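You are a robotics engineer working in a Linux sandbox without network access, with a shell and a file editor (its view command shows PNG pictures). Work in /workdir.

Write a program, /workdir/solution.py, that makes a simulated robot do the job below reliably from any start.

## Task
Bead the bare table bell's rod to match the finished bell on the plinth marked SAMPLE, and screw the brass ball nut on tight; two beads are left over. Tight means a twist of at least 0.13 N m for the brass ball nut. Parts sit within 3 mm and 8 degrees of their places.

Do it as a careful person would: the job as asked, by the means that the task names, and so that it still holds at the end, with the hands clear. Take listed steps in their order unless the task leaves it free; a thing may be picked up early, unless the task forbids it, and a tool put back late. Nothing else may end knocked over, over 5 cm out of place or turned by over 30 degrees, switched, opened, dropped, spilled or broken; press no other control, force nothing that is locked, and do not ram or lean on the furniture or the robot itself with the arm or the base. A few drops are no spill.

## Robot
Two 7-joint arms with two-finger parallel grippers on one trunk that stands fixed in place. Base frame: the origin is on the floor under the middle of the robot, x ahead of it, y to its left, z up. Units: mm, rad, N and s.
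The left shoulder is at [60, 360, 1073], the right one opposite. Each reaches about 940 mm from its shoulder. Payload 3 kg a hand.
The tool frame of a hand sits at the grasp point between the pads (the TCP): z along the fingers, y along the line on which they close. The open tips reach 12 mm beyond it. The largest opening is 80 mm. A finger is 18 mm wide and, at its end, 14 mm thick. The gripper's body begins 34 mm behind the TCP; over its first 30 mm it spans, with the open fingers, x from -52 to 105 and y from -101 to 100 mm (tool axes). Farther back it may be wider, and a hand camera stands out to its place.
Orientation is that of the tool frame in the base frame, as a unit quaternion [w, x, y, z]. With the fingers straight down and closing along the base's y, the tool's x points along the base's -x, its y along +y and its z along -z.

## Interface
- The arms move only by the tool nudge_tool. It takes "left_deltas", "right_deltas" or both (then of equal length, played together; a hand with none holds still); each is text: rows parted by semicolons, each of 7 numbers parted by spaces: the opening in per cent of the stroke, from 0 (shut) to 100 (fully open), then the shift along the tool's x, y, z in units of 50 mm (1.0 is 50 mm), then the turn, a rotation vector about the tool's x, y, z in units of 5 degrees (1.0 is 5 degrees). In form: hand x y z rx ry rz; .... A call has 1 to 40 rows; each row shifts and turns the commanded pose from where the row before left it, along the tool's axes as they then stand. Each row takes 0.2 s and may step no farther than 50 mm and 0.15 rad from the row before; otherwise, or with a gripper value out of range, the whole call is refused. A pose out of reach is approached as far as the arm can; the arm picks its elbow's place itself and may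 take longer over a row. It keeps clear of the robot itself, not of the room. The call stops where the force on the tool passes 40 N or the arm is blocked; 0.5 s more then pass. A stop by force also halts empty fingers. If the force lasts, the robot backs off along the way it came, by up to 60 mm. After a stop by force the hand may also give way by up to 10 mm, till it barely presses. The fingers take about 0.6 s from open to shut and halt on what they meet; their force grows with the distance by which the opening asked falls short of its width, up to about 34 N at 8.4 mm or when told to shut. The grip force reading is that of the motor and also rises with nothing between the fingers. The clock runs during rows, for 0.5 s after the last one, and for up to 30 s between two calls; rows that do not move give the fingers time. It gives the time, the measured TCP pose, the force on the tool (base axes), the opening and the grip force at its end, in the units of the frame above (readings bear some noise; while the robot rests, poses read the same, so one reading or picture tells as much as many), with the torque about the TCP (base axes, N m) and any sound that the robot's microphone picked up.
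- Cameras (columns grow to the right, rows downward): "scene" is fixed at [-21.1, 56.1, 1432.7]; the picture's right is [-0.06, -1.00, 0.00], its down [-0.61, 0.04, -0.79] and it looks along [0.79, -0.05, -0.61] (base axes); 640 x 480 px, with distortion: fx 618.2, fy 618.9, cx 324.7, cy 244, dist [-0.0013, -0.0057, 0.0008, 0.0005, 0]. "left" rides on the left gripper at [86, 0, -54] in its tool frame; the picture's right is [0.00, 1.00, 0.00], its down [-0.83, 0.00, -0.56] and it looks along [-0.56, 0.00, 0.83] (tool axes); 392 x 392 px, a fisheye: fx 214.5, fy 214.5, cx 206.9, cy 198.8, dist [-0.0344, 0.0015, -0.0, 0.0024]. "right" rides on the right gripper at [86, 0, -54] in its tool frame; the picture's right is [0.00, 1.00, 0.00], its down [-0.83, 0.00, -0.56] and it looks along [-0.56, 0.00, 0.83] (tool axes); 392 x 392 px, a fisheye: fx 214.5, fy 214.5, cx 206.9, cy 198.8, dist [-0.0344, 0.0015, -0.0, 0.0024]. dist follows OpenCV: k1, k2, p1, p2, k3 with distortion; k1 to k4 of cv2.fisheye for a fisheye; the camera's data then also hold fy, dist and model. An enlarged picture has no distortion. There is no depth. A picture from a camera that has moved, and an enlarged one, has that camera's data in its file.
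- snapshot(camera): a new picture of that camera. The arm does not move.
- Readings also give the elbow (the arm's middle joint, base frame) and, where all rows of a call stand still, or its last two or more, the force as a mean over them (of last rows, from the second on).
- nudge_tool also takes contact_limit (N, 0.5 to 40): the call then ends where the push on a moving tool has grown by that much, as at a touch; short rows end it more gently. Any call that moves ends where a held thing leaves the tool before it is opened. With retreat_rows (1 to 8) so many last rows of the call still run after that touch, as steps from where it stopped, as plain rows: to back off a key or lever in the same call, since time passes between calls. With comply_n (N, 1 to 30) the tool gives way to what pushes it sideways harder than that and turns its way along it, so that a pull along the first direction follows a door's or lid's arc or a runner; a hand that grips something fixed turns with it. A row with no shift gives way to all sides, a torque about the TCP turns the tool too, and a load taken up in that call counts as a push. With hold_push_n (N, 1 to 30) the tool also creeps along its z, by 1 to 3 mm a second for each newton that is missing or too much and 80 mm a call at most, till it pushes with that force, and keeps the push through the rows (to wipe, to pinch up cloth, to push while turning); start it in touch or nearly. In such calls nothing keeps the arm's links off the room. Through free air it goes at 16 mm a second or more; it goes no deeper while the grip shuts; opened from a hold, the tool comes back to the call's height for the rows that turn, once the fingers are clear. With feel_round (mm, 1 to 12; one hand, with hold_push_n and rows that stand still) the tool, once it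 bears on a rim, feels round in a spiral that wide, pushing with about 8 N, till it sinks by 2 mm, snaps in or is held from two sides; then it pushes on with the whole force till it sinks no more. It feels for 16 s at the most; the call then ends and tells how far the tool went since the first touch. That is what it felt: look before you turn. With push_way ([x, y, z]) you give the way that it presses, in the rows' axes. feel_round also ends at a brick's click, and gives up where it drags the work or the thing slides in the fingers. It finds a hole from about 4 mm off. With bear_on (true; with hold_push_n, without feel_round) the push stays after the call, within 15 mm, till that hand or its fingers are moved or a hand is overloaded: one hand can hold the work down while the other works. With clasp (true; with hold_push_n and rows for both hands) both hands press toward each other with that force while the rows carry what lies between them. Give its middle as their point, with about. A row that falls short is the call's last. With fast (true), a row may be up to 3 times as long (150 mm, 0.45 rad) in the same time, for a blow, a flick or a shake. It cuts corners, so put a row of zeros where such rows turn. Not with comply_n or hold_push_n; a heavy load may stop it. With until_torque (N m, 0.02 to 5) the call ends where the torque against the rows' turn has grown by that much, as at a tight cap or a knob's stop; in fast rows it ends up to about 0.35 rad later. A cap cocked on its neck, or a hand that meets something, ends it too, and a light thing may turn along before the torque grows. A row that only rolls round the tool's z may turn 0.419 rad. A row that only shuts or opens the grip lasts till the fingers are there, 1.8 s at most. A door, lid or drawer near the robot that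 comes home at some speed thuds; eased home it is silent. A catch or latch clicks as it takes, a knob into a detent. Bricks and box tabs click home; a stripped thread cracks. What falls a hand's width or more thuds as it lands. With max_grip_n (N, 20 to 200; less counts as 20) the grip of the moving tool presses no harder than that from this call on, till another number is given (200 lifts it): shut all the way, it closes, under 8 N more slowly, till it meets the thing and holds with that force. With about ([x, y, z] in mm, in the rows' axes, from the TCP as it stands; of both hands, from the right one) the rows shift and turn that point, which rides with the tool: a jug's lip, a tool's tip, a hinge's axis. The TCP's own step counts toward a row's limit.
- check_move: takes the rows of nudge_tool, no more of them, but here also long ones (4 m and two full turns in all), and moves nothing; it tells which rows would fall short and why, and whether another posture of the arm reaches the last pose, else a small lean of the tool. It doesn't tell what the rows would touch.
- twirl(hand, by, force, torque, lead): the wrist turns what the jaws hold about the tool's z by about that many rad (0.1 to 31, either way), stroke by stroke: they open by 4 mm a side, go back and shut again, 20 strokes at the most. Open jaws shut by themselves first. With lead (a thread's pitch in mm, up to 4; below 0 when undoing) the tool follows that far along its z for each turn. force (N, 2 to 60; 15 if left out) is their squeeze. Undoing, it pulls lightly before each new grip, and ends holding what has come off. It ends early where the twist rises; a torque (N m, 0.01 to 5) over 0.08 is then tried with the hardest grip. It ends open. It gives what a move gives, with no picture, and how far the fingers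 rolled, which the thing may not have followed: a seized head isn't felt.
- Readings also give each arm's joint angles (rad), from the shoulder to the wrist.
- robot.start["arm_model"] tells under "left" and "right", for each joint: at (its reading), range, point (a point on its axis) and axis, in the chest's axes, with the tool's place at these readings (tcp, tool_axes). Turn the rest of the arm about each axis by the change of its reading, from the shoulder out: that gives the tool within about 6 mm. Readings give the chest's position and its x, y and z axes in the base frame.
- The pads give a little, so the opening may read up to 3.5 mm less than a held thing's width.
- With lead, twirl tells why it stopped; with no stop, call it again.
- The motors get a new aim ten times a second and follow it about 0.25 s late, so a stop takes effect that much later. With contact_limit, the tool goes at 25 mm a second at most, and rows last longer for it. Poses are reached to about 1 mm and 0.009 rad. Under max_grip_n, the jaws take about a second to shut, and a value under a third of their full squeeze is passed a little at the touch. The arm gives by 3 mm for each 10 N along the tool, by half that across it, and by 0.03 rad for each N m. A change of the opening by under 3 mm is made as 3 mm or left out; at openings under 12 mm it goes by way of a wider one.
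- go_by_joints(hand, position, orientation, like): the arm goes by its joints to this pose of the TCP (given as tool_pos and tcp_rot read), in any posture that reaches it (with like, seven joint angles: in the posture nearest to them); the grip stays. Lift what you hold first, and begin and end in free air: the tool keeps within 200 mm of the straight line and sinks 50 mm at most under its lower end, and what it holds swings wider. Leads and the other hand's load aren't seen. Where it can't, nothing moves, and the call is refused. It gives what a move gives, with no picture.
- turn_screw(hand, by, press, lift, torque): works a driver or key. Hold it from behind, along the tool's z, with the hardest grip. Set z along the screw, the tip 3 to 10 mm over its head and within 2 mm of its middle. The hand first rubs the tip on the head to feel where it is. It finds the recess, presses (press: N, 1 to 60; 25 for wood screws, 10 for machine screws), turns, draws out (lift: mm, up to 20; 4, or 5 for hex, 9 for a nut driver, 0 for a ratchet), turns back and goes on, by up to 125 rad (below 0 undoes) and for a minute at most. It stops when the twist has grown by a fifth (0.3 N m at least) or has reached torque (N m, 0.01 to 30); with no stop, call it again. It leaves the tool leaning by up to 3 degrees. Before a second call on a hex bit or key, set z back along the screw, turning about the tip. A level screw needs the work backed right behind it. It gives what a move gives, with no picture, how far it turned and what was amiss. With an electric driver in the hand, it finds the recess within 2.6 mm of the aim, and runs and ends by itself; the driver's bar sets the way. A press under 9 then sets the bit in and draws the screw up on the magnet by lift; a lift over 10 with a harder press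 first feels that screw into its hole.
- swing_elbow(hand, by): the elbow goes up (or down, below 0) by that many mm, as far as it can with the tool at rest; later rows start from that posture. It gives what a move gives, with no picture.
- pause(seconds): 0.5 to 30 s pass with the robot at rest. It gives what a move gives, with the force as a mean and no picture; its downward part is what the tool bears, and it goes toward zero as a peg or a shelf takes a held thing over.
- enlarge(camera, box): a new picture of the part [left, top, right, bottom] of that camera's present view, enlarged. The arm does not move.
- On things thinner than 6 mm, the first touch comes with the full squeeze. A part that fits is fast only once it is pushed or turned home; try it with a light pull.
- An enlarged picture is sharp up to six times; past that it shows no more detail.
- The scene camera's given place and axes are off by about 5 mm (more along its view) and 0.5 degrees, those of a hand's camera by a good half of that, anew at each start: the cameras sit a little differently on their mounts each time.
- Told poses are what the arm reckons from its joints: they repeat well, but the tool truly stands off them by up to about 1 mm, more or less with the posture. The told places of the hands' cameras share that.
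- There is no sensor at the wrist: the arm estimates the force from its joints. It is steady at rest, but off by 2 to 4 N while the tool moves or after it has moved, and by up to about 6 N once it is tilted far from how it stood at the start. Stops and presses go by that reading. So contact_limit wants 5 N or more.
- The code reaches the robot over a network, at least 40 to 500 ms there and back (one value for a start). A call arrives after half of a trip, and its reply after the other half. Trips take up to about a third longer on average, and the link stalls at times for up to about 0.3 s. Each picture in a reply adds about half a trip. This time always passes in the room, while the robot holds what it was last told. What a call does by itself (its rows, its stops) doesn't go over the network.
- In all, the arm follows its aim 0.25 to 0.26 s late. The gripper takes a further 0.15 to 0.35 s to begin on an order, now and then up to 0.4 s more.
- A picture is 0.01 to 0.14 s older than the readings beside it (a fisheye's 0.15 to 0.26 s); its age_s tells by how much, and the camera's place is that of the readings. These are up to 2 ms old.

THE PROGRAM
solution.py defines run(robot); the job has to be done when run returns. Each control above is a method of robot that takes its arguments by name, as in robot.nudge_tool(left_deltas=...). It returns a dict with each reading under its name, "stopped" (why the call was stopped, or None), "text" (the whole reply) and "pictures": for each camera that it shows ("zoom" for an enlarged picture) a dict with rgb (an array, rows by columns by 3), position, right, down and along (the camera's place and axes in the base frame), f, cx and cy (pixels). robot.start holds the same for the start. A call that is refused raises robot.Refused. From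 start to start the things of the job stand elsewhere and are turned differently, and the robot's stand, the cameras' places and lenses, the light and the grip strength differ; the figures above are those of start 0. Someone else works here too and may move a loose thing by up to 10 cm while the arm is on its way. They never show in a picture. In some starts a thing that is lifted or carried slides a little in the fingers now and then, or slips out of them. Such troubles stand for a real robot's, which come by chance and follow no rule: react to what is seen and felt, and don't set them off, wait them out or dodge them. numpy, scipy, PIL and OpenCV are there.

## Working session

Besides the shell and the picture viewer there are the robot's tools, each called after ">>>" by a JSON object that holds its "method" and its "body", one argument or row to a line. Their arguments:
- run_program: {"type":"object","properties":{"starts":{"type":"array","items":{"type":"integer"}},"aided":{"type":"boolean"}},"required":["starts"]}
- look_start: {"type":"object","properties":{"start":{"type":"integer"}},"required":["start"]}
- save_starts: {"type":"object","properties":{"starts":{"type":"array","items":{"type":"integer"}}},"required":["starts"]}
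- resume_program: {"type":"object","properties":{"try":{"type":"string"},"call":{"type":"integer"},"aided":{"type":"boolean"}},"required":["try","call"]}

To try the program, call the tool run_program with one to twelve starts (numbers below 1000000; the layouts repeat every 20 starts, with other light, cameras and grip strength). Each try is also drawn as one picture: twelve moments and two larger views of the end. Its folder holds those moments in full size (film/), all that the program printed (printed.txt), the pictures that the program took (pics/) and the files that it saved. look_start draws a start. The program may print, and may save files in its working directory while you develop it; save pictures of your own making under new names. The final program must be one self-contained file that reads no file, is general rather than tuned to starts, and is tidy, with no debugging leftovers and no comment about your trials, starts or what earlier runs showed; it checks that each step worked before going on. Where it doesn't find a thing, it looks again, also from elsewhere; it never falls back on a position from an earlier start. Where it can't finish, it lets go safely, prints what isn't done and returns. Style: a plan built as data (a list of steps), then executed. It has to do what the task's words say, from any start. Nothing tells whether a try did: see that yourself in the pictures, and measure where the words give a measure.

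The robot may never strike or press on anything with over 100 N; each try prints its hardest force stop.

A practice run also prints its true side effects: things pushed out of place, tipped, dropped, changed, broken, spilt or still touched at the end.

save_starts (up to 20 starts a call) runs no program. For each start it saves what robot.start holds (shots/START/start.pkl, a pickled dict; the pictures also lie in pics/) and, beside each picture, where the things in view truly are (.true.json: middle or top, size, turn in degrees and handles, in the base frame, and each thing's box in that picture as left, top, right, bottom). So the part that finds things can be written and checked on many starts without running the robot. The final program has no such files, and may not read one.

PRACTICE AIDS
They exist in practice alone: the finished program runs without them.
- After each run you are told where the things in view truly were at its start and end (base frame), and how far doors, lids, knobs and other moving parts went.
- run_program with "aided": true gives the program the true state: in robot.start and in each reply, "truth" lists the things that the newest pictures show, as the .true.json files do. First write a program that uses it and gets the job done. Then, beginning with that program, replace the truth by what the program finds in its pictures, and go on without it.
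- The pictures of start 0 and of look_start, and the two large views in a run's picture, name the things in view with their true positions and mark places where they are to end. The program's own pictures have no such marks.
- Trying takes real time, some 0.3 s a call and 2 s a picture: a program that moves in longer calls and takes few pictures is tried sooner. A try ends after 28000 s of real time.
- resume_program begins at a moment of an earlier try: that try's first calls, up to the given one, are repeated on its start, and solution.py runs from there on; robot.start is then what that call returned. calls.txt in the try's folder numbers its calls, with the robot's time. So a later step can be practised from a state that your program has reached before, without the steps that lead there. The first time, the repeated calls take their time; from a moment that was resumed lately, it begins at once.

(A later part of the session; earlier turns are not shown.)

```bash
cd /workdir; python3 - <<E
import json,pickle,cv2,numpy as np
for i in range(20):
    th={}
    for c in ['scene','right','left']:
        for t in json.load(open(f'shots/{i}/pics/000_{c}.true.json'))['things']:
            th[(t['name'],tuple(t['centre']))]=t
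    s=pickle.load(open(f'shots/{i}/start.pkl','rb'))
    print('---',i,s['left_tool_pos'],s['right_tool_pos'],s['pictures']['scene']['position'])
    for k,t in sorted(th.items()):
        if any(w in t['name'] for w in ['bead','bell','nut','collar','plinth']):
            print('   ',t['name'],t['centre'],t['size'],t['yaw'],'TILT %d'%t['tilt'] if t['tilt'] else '',t['foot_top_z'])
E
```

```text
--- 0 [588.6, 259.4, 1097.1] [460.1, -237.1, 1028.5] [ -21.1   56.1 1432.7]
    bare table bell [611.0, -156.0, 835.0] [76.0, 76.0, 151.0] -92.0  [760.0, 911.0]
    brass ball nut [533.0, -98.0, 770.0] [22.0, 22.0, 20.0] 69.0  [760.0, 780.0]
    brass collar [630.0, 15.0, 773.0] [22.0, 22.0, 10.0] 30.0  [768.0, 778.0]
    finished sample bell [599.0, -291.0, 868.0] [76.0, 76.0, 164.0] -74.0  [786.0, 950.0]
    green bead board [635.0, 15.0, 764.0] [165.0, 165.0, 8.0] -90.0  [760.0, 768.0]
    large red bead [717.0, 90.0, 779.0] [26.0, 26.0, 22.0] 21.0  [768.0, 790.0]
    purple faceted bead [635.0, 69.0, 778.0] [21.0, 21.0, 20.0] -90.0  [768.0, 788.0]
    sample plinth [599.0, -291.0, 773.0] [90.0, 90.0, 26.0] -74.0  [760.0, 786.0]
    small blue bead [580.0, -38.0, 775.0] [19.0, 19.0, 15.0] -90.0  [768.0, 783.0]
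    small yellow bead [513.0, -56.0, 767.0] [19.0, 19.0, 15.0] -92.0  [760.0, 775.0]
    teal faceted bead [683.0, 36.0, 778.0] [21.0, 21.0, 20.0] 32.0  [768.0, 788.0]
    white disc bead [525.0, 36.0, 765.0] [21.0, 21.0, 10.0] -93.0  [760.0, 770.0]
    white disc bead [716.0, -9.0, 773.0] [21.0, 21.0, 10.0] -52.0  [768.0, 778.0]
--- 1 [660.5, 192.7, 1048.3] [467.8, -280.0, 1038.4] [ -35.2  110.5 1420.8]
    bare table bell [545.0, -209.0, 835.0] [76.0, 76.0, 151.0] -2.0  [760.0, 911.0]
    brass ball nut [474.0, -85.0, 770.0] [22.0, 22.0, 20.0] 40.0  [760.0, 780.0]
    brass collar [582.0, 65.0, 765.0] [22.0, 22.0, 10.0] -33.0  [760.0, 770.0]
    finished sample bell [598.0, -351.0, 868.0] [76.0, 76.0, 164.0] -93.0  [786.0, 950.0]
    green bead board [575.0, -55.0, 764.0] [165.0, 165.0, 8.0] -90.0  [760.0, 768.0]
    large red bead [676.0, 56.0, 771.0] [26.0, 26.0, 22.0] -41.0  [760.0, 782.0]
    purple faceted bead [575.0, -1.0, 778.0] [21.0, 21.0, 20.0] -90.0  [768.0, 788.0]
    sample plinth [598.0, -351.0, 773.0] [90.0, 90.0, 26.0] -93.0  [760.0, 786.0]
    small blue bead [521.0, -109.0, 775.0] [19.0, 19.0, 15.0] -90.0  [768.0, 783.0]
    small yellow bead [521.0, -55.0, 775.0] [19.0, 19.0, 15.0] -90.0  [768.0, 783.0]
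    teal faceted bead [712.0, -78.0, 770.0] [21.0, 21.0, 20.0] -78.0 TILT 90 [757.0, 783.0]
    white disc bead [478.0, 75.0, 765.0] [21.0, 21.0, 10.0] 37.0  [760.0, 770.0]
    white disc bead [653.0, -137.0, 773.0] [21.0, 21.0, 10.0] -34.0  [768.0, 778.0]
--- 2 [579.6, 207.4, 1044.4] [607.7, -336.6, 1043.4] [-106.7  289.1 1496.4]
    bare table bell [424.0, -172.0, 835.0] [76.0, 76.0, 151.0] -15.0  [760.0, 911.0]
    brass ball nut [460.0, 175.0, 770.0] [22.0, 22.0, 20.0] -128.0  [760.0, 780.0]
    brass collar [537.0, -193.0, 765.0] [22.0, 22.0, 10.0] 180.0  [760.0, 770.0]
    finished sample bell [500.0, -285.0, 868.0] [76.0, 76.0, 164.0] -93.0  [786.0, 950.0]
    large red bead [508.0, 149.0, 771.0] [26.0, 26.0, 22.0] -26.0  [760.0, 782.0]
    purple faceted bead [484.0, 61.0, 778.0] [21.0, 21.0, 20.0] -91.0  [768.0, 788.0]
    sample plinth [500.0, -285.0, 773.0] [90.0, 90.0, 26.0] -93.0  [760.0, 786.0]
    small yellow bead [429.0, 8.0, 775.0] [19.0, 19.0, 15.0] -91.0  [768.0, 783.0]
    teal faceted bead [586.0, 28.0, 770.0] [21.0, 21.0, 20.0] -127.0 TILT 90 [757.0, 783.0]
    white disc bead [379.0, 126.0, 765.0] [21.0, 21.0, 10.0] 150.0  [760.0, 770.0]
    white disc bead [564.0, -61.0, 773.0] [21.0, 21.0, 10.0] 15.0  [768.0, 778.0]
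--- 3 [569.0, 303.2, 1057.3] [586.8, -228.9, 1037.4] [  37.2  213.3 1462.3]
    bare table bell [618.0, -58.0, 835.0] [76.0, 76.0, 151.0] -80.0  [760.0, 911.0]
    brass ball nut [732.0, 85.0, 770.0] [22.0, 22.0, 20.0] -53.0  [760.0, 780.0]
    brass collar [492.0, -73.0, 765.0] [22.0, 22.0, 10.0] 139.0  [760.0, 770.0]
    finished sample bell [561.0, -178.0, 868.0] [76.0, 76.0, 164.0] -79.0  [786.0, 950.0]
    green bead board [587.0, 122.0, 764.0] [165.0, 165.0, 8.0] -94.0  [760.0, 768.0]
    large red bead [708.0, 145.0, 772.0] [26.0, 26.0, 22.0] -16.0 TILT 169 [758.0, 786.0]
    purple faceted bead [591.0, 176.0, 778.0] [21.0, 21.0, 20.0] -94.0  [768.0, 788.0]
    sample plinth [561.0, -178.0, 773.0] [90.0, 90.0, 26.0] -79.0  [760.0, 786.0]
    small blue bead [530.0, 72.0, 775.0] [19.0, 19.0, 15.0] -94.0  [768.0, 783.0]
    small yellow bead [493.0, -13.0, 767.0] [19.0, 19.0, 15.0] 28.0  [760.0, 775.0]
    teal faceted bead [625.0, 109.0, 778.0] [21.0, 21.0, 20.0] -159.0  [768.0, 788.0]
    white disc bead [593.0, 266.0, 765.0] [21.0, 21.0, 10.0] -86.0  [760.0, 770.0]
    white disc bead [637.0, 65.0, 773.0] [21.0, 21.0, 10.0] -94.0  [768.0, 778.0]
--- 4 [670.1, 148.9, 1130.6] [444.2, -279.1, 1042.6] [-275.   384.5 1684. ]
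    bare table bell [624.0, -191.0, 835.0] [76.0, 76.0, 151.0] 142.0  [760.0, 911.0]
    brass ball nut [504.0, -246.0, 770.0] [22.0, 22.0, 20.0] 0.0  [760.0, 780.0]
    brass collar [527.0, -12.0, 773.0] [22.0, 22.0, 10.0] 38.0  [768.0, 778.0]
    finished sample bell [626.0, -307.0, 868.0] [76.0, 76.0, 164.0] -93.0  [786.0, 950.0]
    green bead board [575.0, -5.0, 764.0] [165.0, 165.0, 8.0] -90.0  [760.0, 768.0]
    large red bead [596.0, 139.0, 771.0] [26.0, 26.0, 22.0] -132.0  [760.0, 782.0]
    purple faceted bead [575.0, 49.0, 778.0] [21.0, 21.0, 20.0] -90.0  [768.0, 788.0]
    sample plinth [626.0, -307.0, 773.0] [90.0, 90.0, 26.0] -93.0  [760.0, 786.0]
    small blue bead [521.0, -59.0, 775.0] [19.0, 19.0, 15.0] -90.0  [768.0, 783.0]
    small yellow bead [465.0, -39.0, 767.0] [19.0, 19.0, 15.0] 160.0  [760.0, 775.0]
    teal faceted bead [686.0, 20.0, 770.0] [21.0, 21.0, 20.0] -89.0  [760.0, 780.0]
    white disc bead [542.0, 136.0, 765.0] [21.0, 21.0, 10.0] -58.0  [760.0, 770.0]
    white disc bead [646.0, -42.0, 773.0] [21.0, 21.0, 10.0] 66.0  [768.0, 778.0]
--- 5 [563.8, 182.4, 1130.9] [596.6, -293.9, 1100.3] [ 258.1  645.7 1349.4]
    bare table bell [675.0, -148.0, 835.0] [76.0, 76.0, 151.0] 3.0  [760.0, 911.0]
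    brass ball nut [639.0, 123.0, 770.0] [22.0, 22.0, 20.0] 70.0  [760.0, 780.0]
    brass collar [665.0, 29.0, 773.0] [22.0, 22.0, 10.0] -102.0  [768.0, 778.0]
    finished sample bell [606.0, -296.0, 868.0] [76.0, 76.0, 164.0] -102.0  [786.0, 950.0]
    green bead board [625.0, -5.0, 764.0] [165.0, 165.0, 8.0] -90.0  [760.0, 768.0]
    large red bead [691.0, 133.0, 771.0] [26.0, 26.0, 22.0] -160.0  [760.0, 782.0]
    purple faceted bead [625.0, 49.0, 778.0] [21.0, 21.0, 20.0] -90.0  [768.0, 788.0]
    sample plinth [606.0, -296.0, 773.0] [90.0, 90.0, 26.0] -102.0  [760.0, 786.0]
    small blue bead [571.0, -59.0, 775.0] [19.0, 19.0, 15.0] -90.0  [768.0, 783.0]
    small yellow bead [523.0, 21.0, 769.0] [19.0, 19.0, 15.0] 146.0 TILT 73 [755.0, 783.0]
    teal faceted bead [742.0, 2.0, 770.0] [21.0, 21.0, 20.0] -135.0 TILT 180 [760.0, 780.0]
    white disc bead [581.0, 153.0, 765.0] [21.0, 21.0, 10.0] 10.0  [760.0, 770.0]
    white disc bead [679.0, -59.0, 773.0] [21.0, 21.0, 10.0] -90.0  [768.0, 778.0]
--- 6 [470.5, 214.3, 1076.4] [526.4, -320.4, 1131.1] [ 541.1  266.7 1774.2]
    bare table bell [513.0, -175.0, 835.0] [76.0, 76.0, 151.0] -169.0  [760.0, 911.0]
    brass ball nut [655.0, -178.0, 770.0] [22.0, 22.0, 20.0] -91.0  [760.0, 780.0]
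    brass collar [474.0, -97.0, 765.0] [22.0, 22.0, 10.0] 70.0  [760.0, 770.0]
    finished sample bell [562.0, -300.0, 868.0] [76.0, 76.0, 164.0] -98.0  [786.0, 950.0]
    green bead board [575.0, -5.0, 764.0] [165.0, 165.0, 8.0] -90.0  [760.0, 768.0]
    large red bead [633.0, 150.0, 771.0] [26.0, 26.0, 22.0] -148.0  [760.0, 782.0]
    purple faceted bead [575.0, 49.0, 778.0] [21.0, 21.0, 20.0] -90.0  [768.0, 788.0]
    sample plinth [562.0, -300.0, 773.0] [90.0, 90.0, 26.0] -98.0  [760.0, 786.0]
    small blue bead [521.0, -59.0, 775.0] [19.0, 19.0, 15.0] -90.0  [768.0, 783.0]
    small yellow bead [473.0, -15.0, 767.0] [19.0, 19.0, 15.0] -61.0  [760.0, 775.0]
    teal faceted bead [687.0, 12.0, 770.0] [21.0, 21.0, 20.0] -98.0  [760.0, 780.0]
    white disc bead [493.0, 113.0, 765.0] [21.0, 21.0, 10.0] 111.0  [760.0, 770.0]
    white disc bead [564.0, -101.0, 765.0] [21.0, 21.0, 10.0] -116.0  [760.0, 770.0]
--- 7 [581.6, 251.3, 1063.9] [632.8, -250.9, 1100.6] [-408.4  344.1 1671.1]
    bare table bell [546.0, -99.0, 835.0] [76.0, 76.0, 151.0] 83.0  [760.0, 911.0]
    brass ball nut [617.0, 183.0, 770.0] [22.0, 22.0, 20.0] 74.0  [760.0, 780.0]
    brass collar [504.0, 223.0, 765.0] [22.0, 22.0, 10.0] 47.0  [760.0, 770.0]
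    finished sample bell [558.0, -237.0, 868.0] [76.0, 76.0, 164.0] -81.0  [786.0, 950.0]
    green bead board [525.0, 45.0, 764.0] [165.0, 165.0, 8.0] -90.0  [760.0, 768.0]
    large red bead [561.0, 211.0, 771.0] [26.0, 26.0, 22.0] 63.0  [760.0, 782.0]
    purple faceted bead [525.0, 99.0, 778.0] [21.0, 21.0, 20.0] -90.0  [768.0, 788.0]
    sample plinth [558.0, -237.0, 773.0] [90.0, 90.0, 26.0] -81.0  [760.0, 786.0]
    small yellow bead [420.0, 63.0, 767.0] [19.0, 19.0, 15.0] -115.0  [760.0, 775.0]
    teal faceted bead [643.0, 63.0, 770.0] [21.0, 21.0, 20.0] 127.0  [760.0, 780.0]
    white disc bead [507.0, 161.0, 765.0] [21.0, 21.0, 10.0] -53.0  [760.0, 770.0]
    white disc bead [593.0, -24.0, 773.0] [21.0, 21.0, 10.0] -124.0  [768.0, 778.0]
--- 8 [563.5, 207.7, 1068.2] [461.7, -287.5, 1037.7] [ -95.2  128.7 1365.5]
    bare table bell [593.0, -219.0, 835.0] [76.0, 76.0, 151.0] -67.0  [760.0, 911.0]
    brass ball nut [738.0, 12.0, 770.0] [22.0, 22.0, 20.0] 13.0  [760.0, 780.0]
    brass collar [521.0, -79.0, 765.0] [22.0, 22.0, 10.0] -149.0  [760.0, 770.0]
    finished sample bell [656.0, -356.0, 868.0] [76.0, 76.0, 164.0] -91.0  [786.0, 950.0]
    green bead board [625.0, -55.0, 764.0] [165.0, 165.0, 8.0] -90.0  [760.0, 768.0]
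    large red bead [707.0, 106.0, 771.0] [26.0, 26.0, 22.0] 4.0  [760.0, 782.0]
    purple faceted bead [625.0, -1.0, 778.0] [21.0, 21.0, 20.0] -90.0  [768.0, 788.0]
    sample plinth [656.0, -356.0, 773.0] [90.0, 90.0, 26.0] -91.0  [760.0, 786.0]
    small blue bead [571.0, -109.0, 775.0] [19.0, 19.0, 15.0] -90.0  [768.0, 783.0]
    small yellow bead [589.0, -38.0, 775.0] [19.0, 19.0, 15.0] -161.0  [768.0, 783.0]
    teal faceted bead [719.0, -82.0, 770.0] [21.0, 21.0, 20.0] -50.0  [760.0, 780.0]
    white disc bead [551.0, -13.0, 773.0] [21.0, 21.0, 10.0] 158.0  [768.0, 778.0]
    white disc bead [685.0, -136.0, 773.0] [21.0, 21.0, 10.0] -54.0  [768.0, 778.0]
--- 9 [576.7, 343.3, 1102.8] [554.8, -120.7, 1084.1] [  62.9  609.9 1328.9]
    bare table bell [589.0, -61.0, 835.0] [76.0, 76.0, 151.0] -89.0  [760.0, 911.0]
    brass ball nut [478.0, -47.0, 770.0] [22.0, 22.0, 20.0] -119.0  [760.0, 780.0]
    brass collar [474.0, 89.0, 765.0] [22.0, 22.0, 10.0] 116.0  [760.0, 770.0]
    finished sample bell [572.0, -181.0, 868.0] [76.0, 76.0, 164.0] -115.0  [786.0, 950.0]
    green bead board [575.0, 95.0, 764.0] [165.0, 165.0, 8.0] -90.0  [760.0, 768.0]
    large red bead [580.0, 245.0, 771.0] [26.0, 26.0, 22.0] 6.0  [760.0, 782.0]
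    purple faceted bead [575.0, 149.0, 778.0] [21.0, 21.0, 20.0] -90.0  [768.0, 788.0]
    sample plinth [572.0, -181.0, 773.0] [90.0, 90.0, 26.0] -115.0  [760.0, 786.0]
    small blue bead [521.0, 41.0, 775.0] [19.0, 19.0, 15.0] -90.0  [768.0, 783.0]
    small yellow bead [521.0, 95.0, 775.0] [19.0, 19.0, 15.0] -90.0  [768.0, 783.0]
    teal faceted bead [627.0, 115.0, 778.0] [21.0, 21.0, 20.0] 136.0  [768.0, 788.0]
    white disc bead [540.0, 213.0, 765.0] [21.0, 21.0, 10.0] 86.0  [760.0, 770.0]
    white disc bead [640.0, 55.0, 773.0] [21.0, 21.0, 10.0] 149.0  [768.0, 778.0]
--- 10 [523.1, 248.1, 1121.9] [590.4, -218.9, 1117.6] [ 188.8  562.4 1509.7]
    bare table bell [587.0, -114.0, 835.0] [76.0, 76.0, 151.0] -87.0  [760.0, 911.0]
    brass ball nut [668.0, -63.0, 770.0] [22.0, 22.0, 20.0] 78.0  [760.0, 780.0]
    brass collar [489.0, -127.0, 765.0] [22.0, 22.0, 10.0] -163.0  [760.0, 770.0]
    finished sample bell [574.0, -223.0, 868.0] [76.0, 76.0, 164.0] -100.0  [786.0, 950.0]
    green bead board [575.0, 45.0, 764.0] [165.0, 165.0, 8.0] -90.0  [760.0, 768.0]
    large red bead [669.0, 199.0, 771.0] [26.0, 26.0, 22.0] -86.0  [760.0, 782.0]
    purple faceted bead [575.0, 99.0, 778.0] [21.0, 21.0, 20.0] -90.0  [768.0, 788.0]
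    sample plinth [574.0, -223.0, 773.0] [90.0, 90.0, 26.0] -100.0  [760.0, 786.0]
    small blue bead [521.0, -9.0, 775.0] [19.0, 19.0, 15.0] -90.0  [768.0, 783.0]
    small yellow bead [472.0, 77.0, 767.0] [19.0, 19.0, 15.0] -134.0  [760.0, 775.0]
    teal faceted bead [629.0, 45.0, 778.0] [21.0, 21.0, 20.0] -90.0  [768.0, 788.0]
    white disc bead [533.0, 188.0, 765.0] [21.0, 21.0, 10.0] -180.0  [760.0, 770.0]
    white disc bead [674.0, 1.0, 765.0] [21.0, 21.0, 10.0] 166.0  [760.0, 770.0]
--- 11 [576.7, 315.7, 1049.8] [500.5, -125.9, 1103.3] [ 635.4  258.  1748. ]
    bare table bell [650.0, -73.0, 835.0] [76.0, 76.0, 151.0] -73.0  [760.0, 911.0]
    brass ball nut [685.0, 19.0, 778.0] [22.0, 22.0, 20.0] 119.0  [768.0, 788.0]
    brass collar [559.0, 44.0, 765.0] [22.0, 22.0, 10.0] -128.0  [760.0, 770.0]
    finished sample bell [624.0, -194.0, 868.0] [76.0, 76.0, 164.0] -92.0  [786.0, 950.0]
    green bead board [675.0, 95.0, 764.0] [165.0, 165.0, 8.0] -90.0  [760.0, 768.0]
    large red bead [781.0, 217.0, 771.0] [26.0, 26.0, 22.0] 49.0  [760.0, 782.0]
    purple faceted bead [675.0, 149.0, 778.0] [21.0, 21.0, 20.0] -90.0  [768.0, 788.0]
    sample plinth [624.0, -194.0, 773.0] [90.0, 90.0, 26.0] -92.0  [760.0, 786.0]
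    small blue bead [621.0, 41.0, 775.0] [19.0, 19.0, 15.0] -90.0  [768.0, 783.0]
    small yellow bead [621.0, 95.0, 775.0] [19.0, 19.0, 15.0] -90.0  [768.0, 783.0]
    teal faceted bead [786.0, 121.0, 770.0] [21.0, 21.0, 20.0] -68.0  [760.0, 780.0]
    white disc bead [621.0, 149.0, 773.0] [21.0, 21.0, 10.0] -90.0  [768.0, 778.0]
    white disc bead [763.0, 25.0, 769.0] [21.0, 21.0, 10.0] -99.0 TILT 48 [757.0, 782.0]
--- 12 [637.7, 217.5, 1080.0] [552.7, -234.0, 1095.2] [ 249.7  551.  1405.1]
    bare table bell [736.0, -161.0, 835.0] [76.0, 76.0, 151.0] -79.0  [760.0, 911.0]
    brass ball nut [645.0, -214.0, 770.0] [22.0, 22.0, 20.0] 26.0  [760.0, 780.0]
    brass collar [622.0, 148.0, 765.0] [22.0, 22.0, 10.0] 21.0  [760.0, 770.0]
    finished sample bell [665.0, -299.0, 868.0] [76.0, 76.0, 164.0] -99.0  [786.0, 950.0]
    green bead board [675.0, -5.0, 764.0] [165.0, 165.0, 8.0] -90.0  [760.0, 768.0]
    large red bead [712.0, 129.0, 771.0] [26.0, 26.0, 22.0] 140.0  [760.0, 782.0]
    purple faceted bead [675.0, 49.0, 778.0] [21.0, 21.0, 20.0] -90.0  [768.0, 788.0]
    sample plinth [665.0, -299.0, 773.0] [90.0, 90.0, 26.0] -99.0  [760.0, 786.0]
    small blue bead [621.0, -59.0, 775.0] [19.0, 19.0, 15.0] -90.0  [768.0, 783.0]
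    small yellow bead [621.0, -5.0, 775.0] [19.0, 19.0, 15.0] -90.0  [768.0, 783.0]
    teal faceted bead [777.0, 11.0, 770.0] [21.0, 21.0, 20.0] 171.0  [760.0, 780.0]
    white disc bead [568.0, 66.0, 765.0] [21.0, 21.0, 10.0] 173.0  [760.0, 770.0]
    white disc bead [763.0, -62.0, 770.0] [21.0, 21.0, 10.0] 126.0 TILT 55 [755.0, 785.0]
--- 13 [447.2, 373.0, 1042.8] [409.2, -40.2, 1099.4] [ -41.8  618.9 1384.4]
    bare table bell [526.0, -7.0, 835.0] [76.0, 76.0, 151.0] -19.0  [760.0, 911.0]
    brass ball nut [626.0, -34.0, 770.0] [22.0, 22.0, 20.0] -170.0  [760.0, 780.0]
    brass collar [608.0, 56.0, 770.0] [22.0, 22.0, 10.0] -90.0 TILT 30 [760.0, 780.0]
    finished sample bell [595.0, -130.0, 868.0] [76.0, 76.0, 164.0] -104.0  [786.0, 950.0]
    green bead board [575.0, 145.0, 764.0] [165.0, 165.0, 8.0] -90.0  [760.0, 768.0]
    large red bead [554.0, 322.0, 771.0] [26.0, 26.0, 22.0] 4.0  [760.0, 782.0]
    purple faceted bead [575.0, 199.0, 778.0] [21.0, 21.0, 20.0] -90.0  [768.0, 788.0]
    sample plinth [595.0, -130.0, 773.0] [90.0, 90.0, 26.0] -104.0  [760.0, 786.0]
    small blue bead [521.0, 91.0, 775.0] [19.0, 19.0, 15.0] -90.0  [768.0, 783.0]
    small yellow bead [463.0, 111.0, 769.0] [19.0, 19.0, 15.0] 63.0 TILT 119 [754.0, 783.0]
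    teal faceted bead [612.0, 147.0, 778.0] [21.0, 21.0, 20.0] -90.0  [768.0, 788.0]
    white disc bead [640.0, 95.0, 773.0] [21.0, 21.0, 10.0] -135.0  [768.0, 778.0]
    white disc bead [646.0, 255.0, 765.0] [21.0, 21.0, 10.0] -82.0  [760.0, 770.0]
--- 14 [573.6, 320.6, 1036.1] [474.2, -207.2, 1056.4] [ 275.4  260.  1707.3]
    bare table bell [469.0, -103.0, 835.0] [76.0, 76.0, 151.0] -91.0  [760.0, 911.0]
    brass ball nut [377.0, -169.0, 770.0] [22.0, 22.0, 20.0] 37.0  [760.0, 780.0]
    brass collar [381.0, -97.0, 765.0] [22.0, 22.0, 10.0] 116.0  [760.0, 770.0]
    finished sample bell [518.0, -219.0, 868.0] [76.0, 76.0, 164.0] -94.0  [786.0, 950.0]
    large red bead [527.0, 166.0, 771.0] [26.0, 26.0, 22.0] -46.0  [760.0, 782.0]
    purple faceted bead [475.0, 99.0, 778.0] [21.0, 21.0, 20.0] -90.0  [768.0, 788.0]
    sample plinth [518.0, -219.0, 773.0] [90.0, 90.0, 26.0] -94.0  [760.0, 786.0]
    small blue bead [421.0, -9.0, 775.0] [19.0, 19.0, 15.0] -90.0  [768.0, 783.0]
    small yellow bead [358.0, 41.0, 767.0] [19.0, 19.0, 15.0] 35.0  [760.0, 775.0]
    teal faceted bead [522.0, 34.0, 778.0] [21.0, 21.0, 20.0] -77.0  [768.0, 788.0]
    white disc bead [386.0, 95.0, 769.0] [21.0, 21.0, 10.0] 129.0 TILT 38 [756.0, 782.0]
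    white disc bead [574.0, -16.0, 765.0] [21.0, 21.0, 10.0] 25.0  [760.0, 770.0]
--- 15 [551.7, 224.5, 1130.4] [491.5, -321.3, 1103.3] [-198.9  127.1 1373.3]
    bare table bell [449.0, -152.0, 835.0] [76.0, 76.0, 151.0] -17.0  [760.0, 911.0]
    brass ball nut [519.0, 132.0, 770.0] [22.0, 22.0, 20.0] -14.0  [760.0, 780.0]
    brass collar [473.0, 132.0, 765.0] [22.0, 22.0, 10.0] -94.0  [760.0, 770.0]
    finished sample bell [430.0, -296.0, 868.0] [76.0, 76.0, 164.0] -75.0  [786.0, 950.0]
    large red bead [573.0, 29.0, 771.0] [26.0, 26.0, 22.0] 38.0  [760.0, 782.0]
    purple faceted bead [475.0, 49.0, 778.0] [21.0, 21.0, 20.0] -90.0  [768.0, 788.0]
    sample plinth [430.0, -296.0, 773.0] [90.0, 90.0, 26.0] -75.0  [760.0, 786.0]
    small blue bead [421.0, -59.0, 775.0] [19.0, 19.0, 15.0] -90.0  [768.0, 783.0]
    small yellow bead [359.0, 18.0, 767.0] [19.0, 19.0, 15.0] -76.0  [760.0, 775.0]
    teal faceted bead [529.0, -5.0, 778.0] [21.0, 21.0, 20.0] -90.0  [768.0, 788.0]
    white disc bead [529.0, -79.0, 773.0] [21.0, 21.0, 10.0] -172.0  [768.0, 778.0]
    white disc bead [529.0, 199.0, 765.0] [21.0, 21.0, 10.0] 24.0  [760.0, 770.0]
--- 16 [589.4, 295.5, 1076.4] [550.9, -137.2, 1037.0] [  29.8  547.8 1382.9]
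    bare table bell [598.0, -79.0, 835.0] [76.0, 76.0, 151.0] -94.0  [760.0, 911.0]
    brass ball nut [519.0, 54.0, 770.0] [22.0, 22.0, 20.0] -179.0  [760.0, 780.0]
    brass collar [655.0, 292.0, 765.0] [22.0, 22.0, 10.0] 152.0  [760.0, 770.0]
    finished sample bell [676.0, -190.0, 868.0] [76.0, 76.0, 164.0] -95.0  [786.0, 950.0]
    green bead board [625.0, 95.0, 764.0] [165.0, 165.0, 8.0] -90.0  [760.0, 768.0]
    large red bead [543.0, 253.0, 771.0] [26.0, 26.0, 22.0] 10.0  [760.0, 782.0]
    purple faceted bead [625.0, 149.0, 778.0] [21.0, 21.0, 20.0] -90.0  [768.0, 788.0]
    sample plinth [676.0, -190.0, 773.0] [90.0, 90.0, 26.0] -95.0  [760.0, 786.0]
    small blue bead [571.0, 41.0, 775.0] [19.0, 19.0, 15.0] -90.0  [768.0, 783.0]
    small yellow bead [516.0, 109.0, 767.0] [19.0, 19.0, 15.0] -175.0  [760.0, 775.0]
    teal faceted bead [705.0, 125.0, 778.0] [21.0, 21.0, 20.0] 104.0  [768.0, 788.0]
    white disc bead [549.0, 200.0, 765.0] [21.0, 21.0, 10.0] 30.0  [760.0, 770.0]
    white disc bead [699.0, 70.0, 773.0] [21.0, 21.0, 10.0] -5.0  [768.0, 778.0]
--- 17 [545.1, 172.1, 1053.8] [554.3, -339.7, 1093.4] [ -25.7   87.1 1466.7]
    bare table bell [644.0, -157.0, 835.0] [76.0, 76.0, 151.0] -28.0  [760.0, 911.0]
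    brass ball nut [741.0, -159.0, 770.0] [22.0, 22.0, 20.0] -21.0  [760.0, 780.0]
    brass collar [576.0, 67.0, 765.0] [22.0, 22.0, 10.0] -176.0  [760.0, 770.0]
    finished sample bell [640.0, -287.0, 868.0] [76.0, 76.0, 164.0] -58.0  [786.0, 950.0]
    green bead board [675.0, -5.0, 764.0] [165.0, 165.0, 8.0] -90.0  [760.0, 768.0]
    large red bead [729.0, 148.0, 771.0] [26.0, 26.0, 22.0] -76.0  [760.0, 782.0]
    purple faceted bead [675.0, 49.0, 778.0] [21.0, 21.0, 20.0] -90.0  [768.0, 788.0]
    sample plinth [640.0, -287.0, 773.0] [90.0, 90.0, 26.0] -58.0  [760.0, 786.0]
    small blue bead [621.0, -59.0, 775.0] [19.0, 19.0, 15.0] -90.0  [768.0, 783.0]
    small yellow bead [621.0, -5.0, 775.0] [19.0, 19.0, 15.0] -90.0  [768.0, 783.0]
    teal faceted bead [718.0, 3.0, 778.0] [21.0, 21.0, 20.0] 16.0  [768.0, 788.0]
    white disc bead [632.0, 70.0, 773.0] [21.0, 21.0, 10.0] -63.0  [768.0, 778.0]
    white disc bead [693.0, -71.0, 773.0] [21.0, 21.0, 10.0] 29.0  [768.0, 778.0]
--- 18 [551.5, 351.0, 1133.6] [610.8, -192.4, 1039.2] [ 875.7  447.3 1577.8]
    bare table bell [486.0, 2.0, 835.0] [76.0, 76.0, 151.0] -78.0  [760.0, 911.0]
    brass ball nut [485.0, 264.0, 770.0] [22.0, 22.0, 20.0] -174.0  [760.0, 780.0]
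    brass collar [574.0, 260.0, 765.0] [22.0, 22.0, 10.0] -172.0  [760.0, 770.0]
    finished sample bell [569.0, -111.0, 868.0] [76.0, 76.0, 164.0] -78.0  [786.0, 950.0]
    large red bead [579.0, 199.0, 779.0] [26.0, 26.0, 22.0] -90.0  [768.0, 790.0]
    purple faceted bead [525.0, 199.0, 778.0] [21.0, 21.0, 20.0] -90.0  [768.0, 788.0]
    sample plinth [569.0, -111.0, 773.0] [90.0, 90.0, 26.0] -78.0  [760.0, 786.0]
    small yellow bead [451.0, 151.0, 775.0] [19.0, 19.0, 15.0] 116.0  [768.0, 783.0]
    teal faceted bead [623.0, 134.0, 770.0] [21.0, 21.0, 20.0] -59.0  [760.0, 780.0]
    white disc bead [401.0, 159.0, 765.0] [21.0, 21.0, 10.0] 36.0  [760.0, 770.0]
    white disc bead [588.0, 95.0, 773.0] [21.0, 21.0, 10.0] -173.0  [768.0, 778.0]
--- 19 [333.6, 38.2, 1127.7] [574.0, -394.9, 1101.8] [ 447.6  141.2 1732.2]
    bare table bell [494.0, -198.0, 835.0] [76.0, 76.0, 151.0] -101.0  [760.0, 911.0]
    brass ball nut [608.0, 104.0, 770.0] [22.0, 22.0, 20.0] -118.0  [760.0, 780.0]
    brass collar [417.0, -133.0, 765.0] [22.0, 22.0, 10.0] 5.0  [760.0, 770.0]
    finished sample bell [552.0, -339.0, 868.0] [76.0, 76.0, 164.0] -96.0  [786.0, 950.0]
    green bead board [525.0, -55.0, 764.0] [165.0, 165.0, 8.0] -90.0  [760.0, 768.0]
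    large red bead [634.0, -7.0, 771.0] [26.0, 26.0, 22.0] 26.0  [760.0, 782.0]
    purple faceted bead [525.0, -1.0, 778.0] [21.0, 21.0, 20.0] -90.0  [768.0, 788.0]
    sample plinth [552.0, -339.0, 773.0] [90.0, 90.0, 26.0] -96.0  [760.0, 786.0]
    small blue bead [471.0, -109.0, 775.0] [19.0, 19.0, 15.0] -90.0  [768.0, 783.0]
    small yellow bead [451.0, -62.0, 775.0] [19.0, 19.0, 15.0] 30.0  [768.0, 783.0]
    teal faceted bead [547.0, -44.0, 778.0] [21.0, 21.0, 20.0] -45.0  [768.0, 788.0]
    white disc bead [534.0, 100.0, 765.0] [21.0, 21.0, 10.0] 152.0  [760.0, 770.0]
    white disc bead [580.0, -207.0, 765.0] [21.0, 21.0, 10.0] -164.0  [760.0, 770.0]
```

```bash
cd /workdir; mkdir -p v; python3 - <<E
import json,pickle,cv2,numpy as np
ims=[pickle.load(open(f'shots/{i}/start.pkl','rb'))['pictures']['scene']['rgb'] for i in range(20)]
for k in range(0,20,6):
    l=ims[k:k+6]
    l=[cv2.putText(x.copy(),str(k+j),(10,30),0,1,(255,0,0),2) for j,x in enumerate(l)]
    while len(l)<6:l.append(np.zeros_like(ims[0]))
    cv2.imwrite(f'v/m{k}.png',np.vstack([np.hstack(l[:3]),np.hstack(l[3:])])[...,::-1])
E
```

```text
(no output)
```

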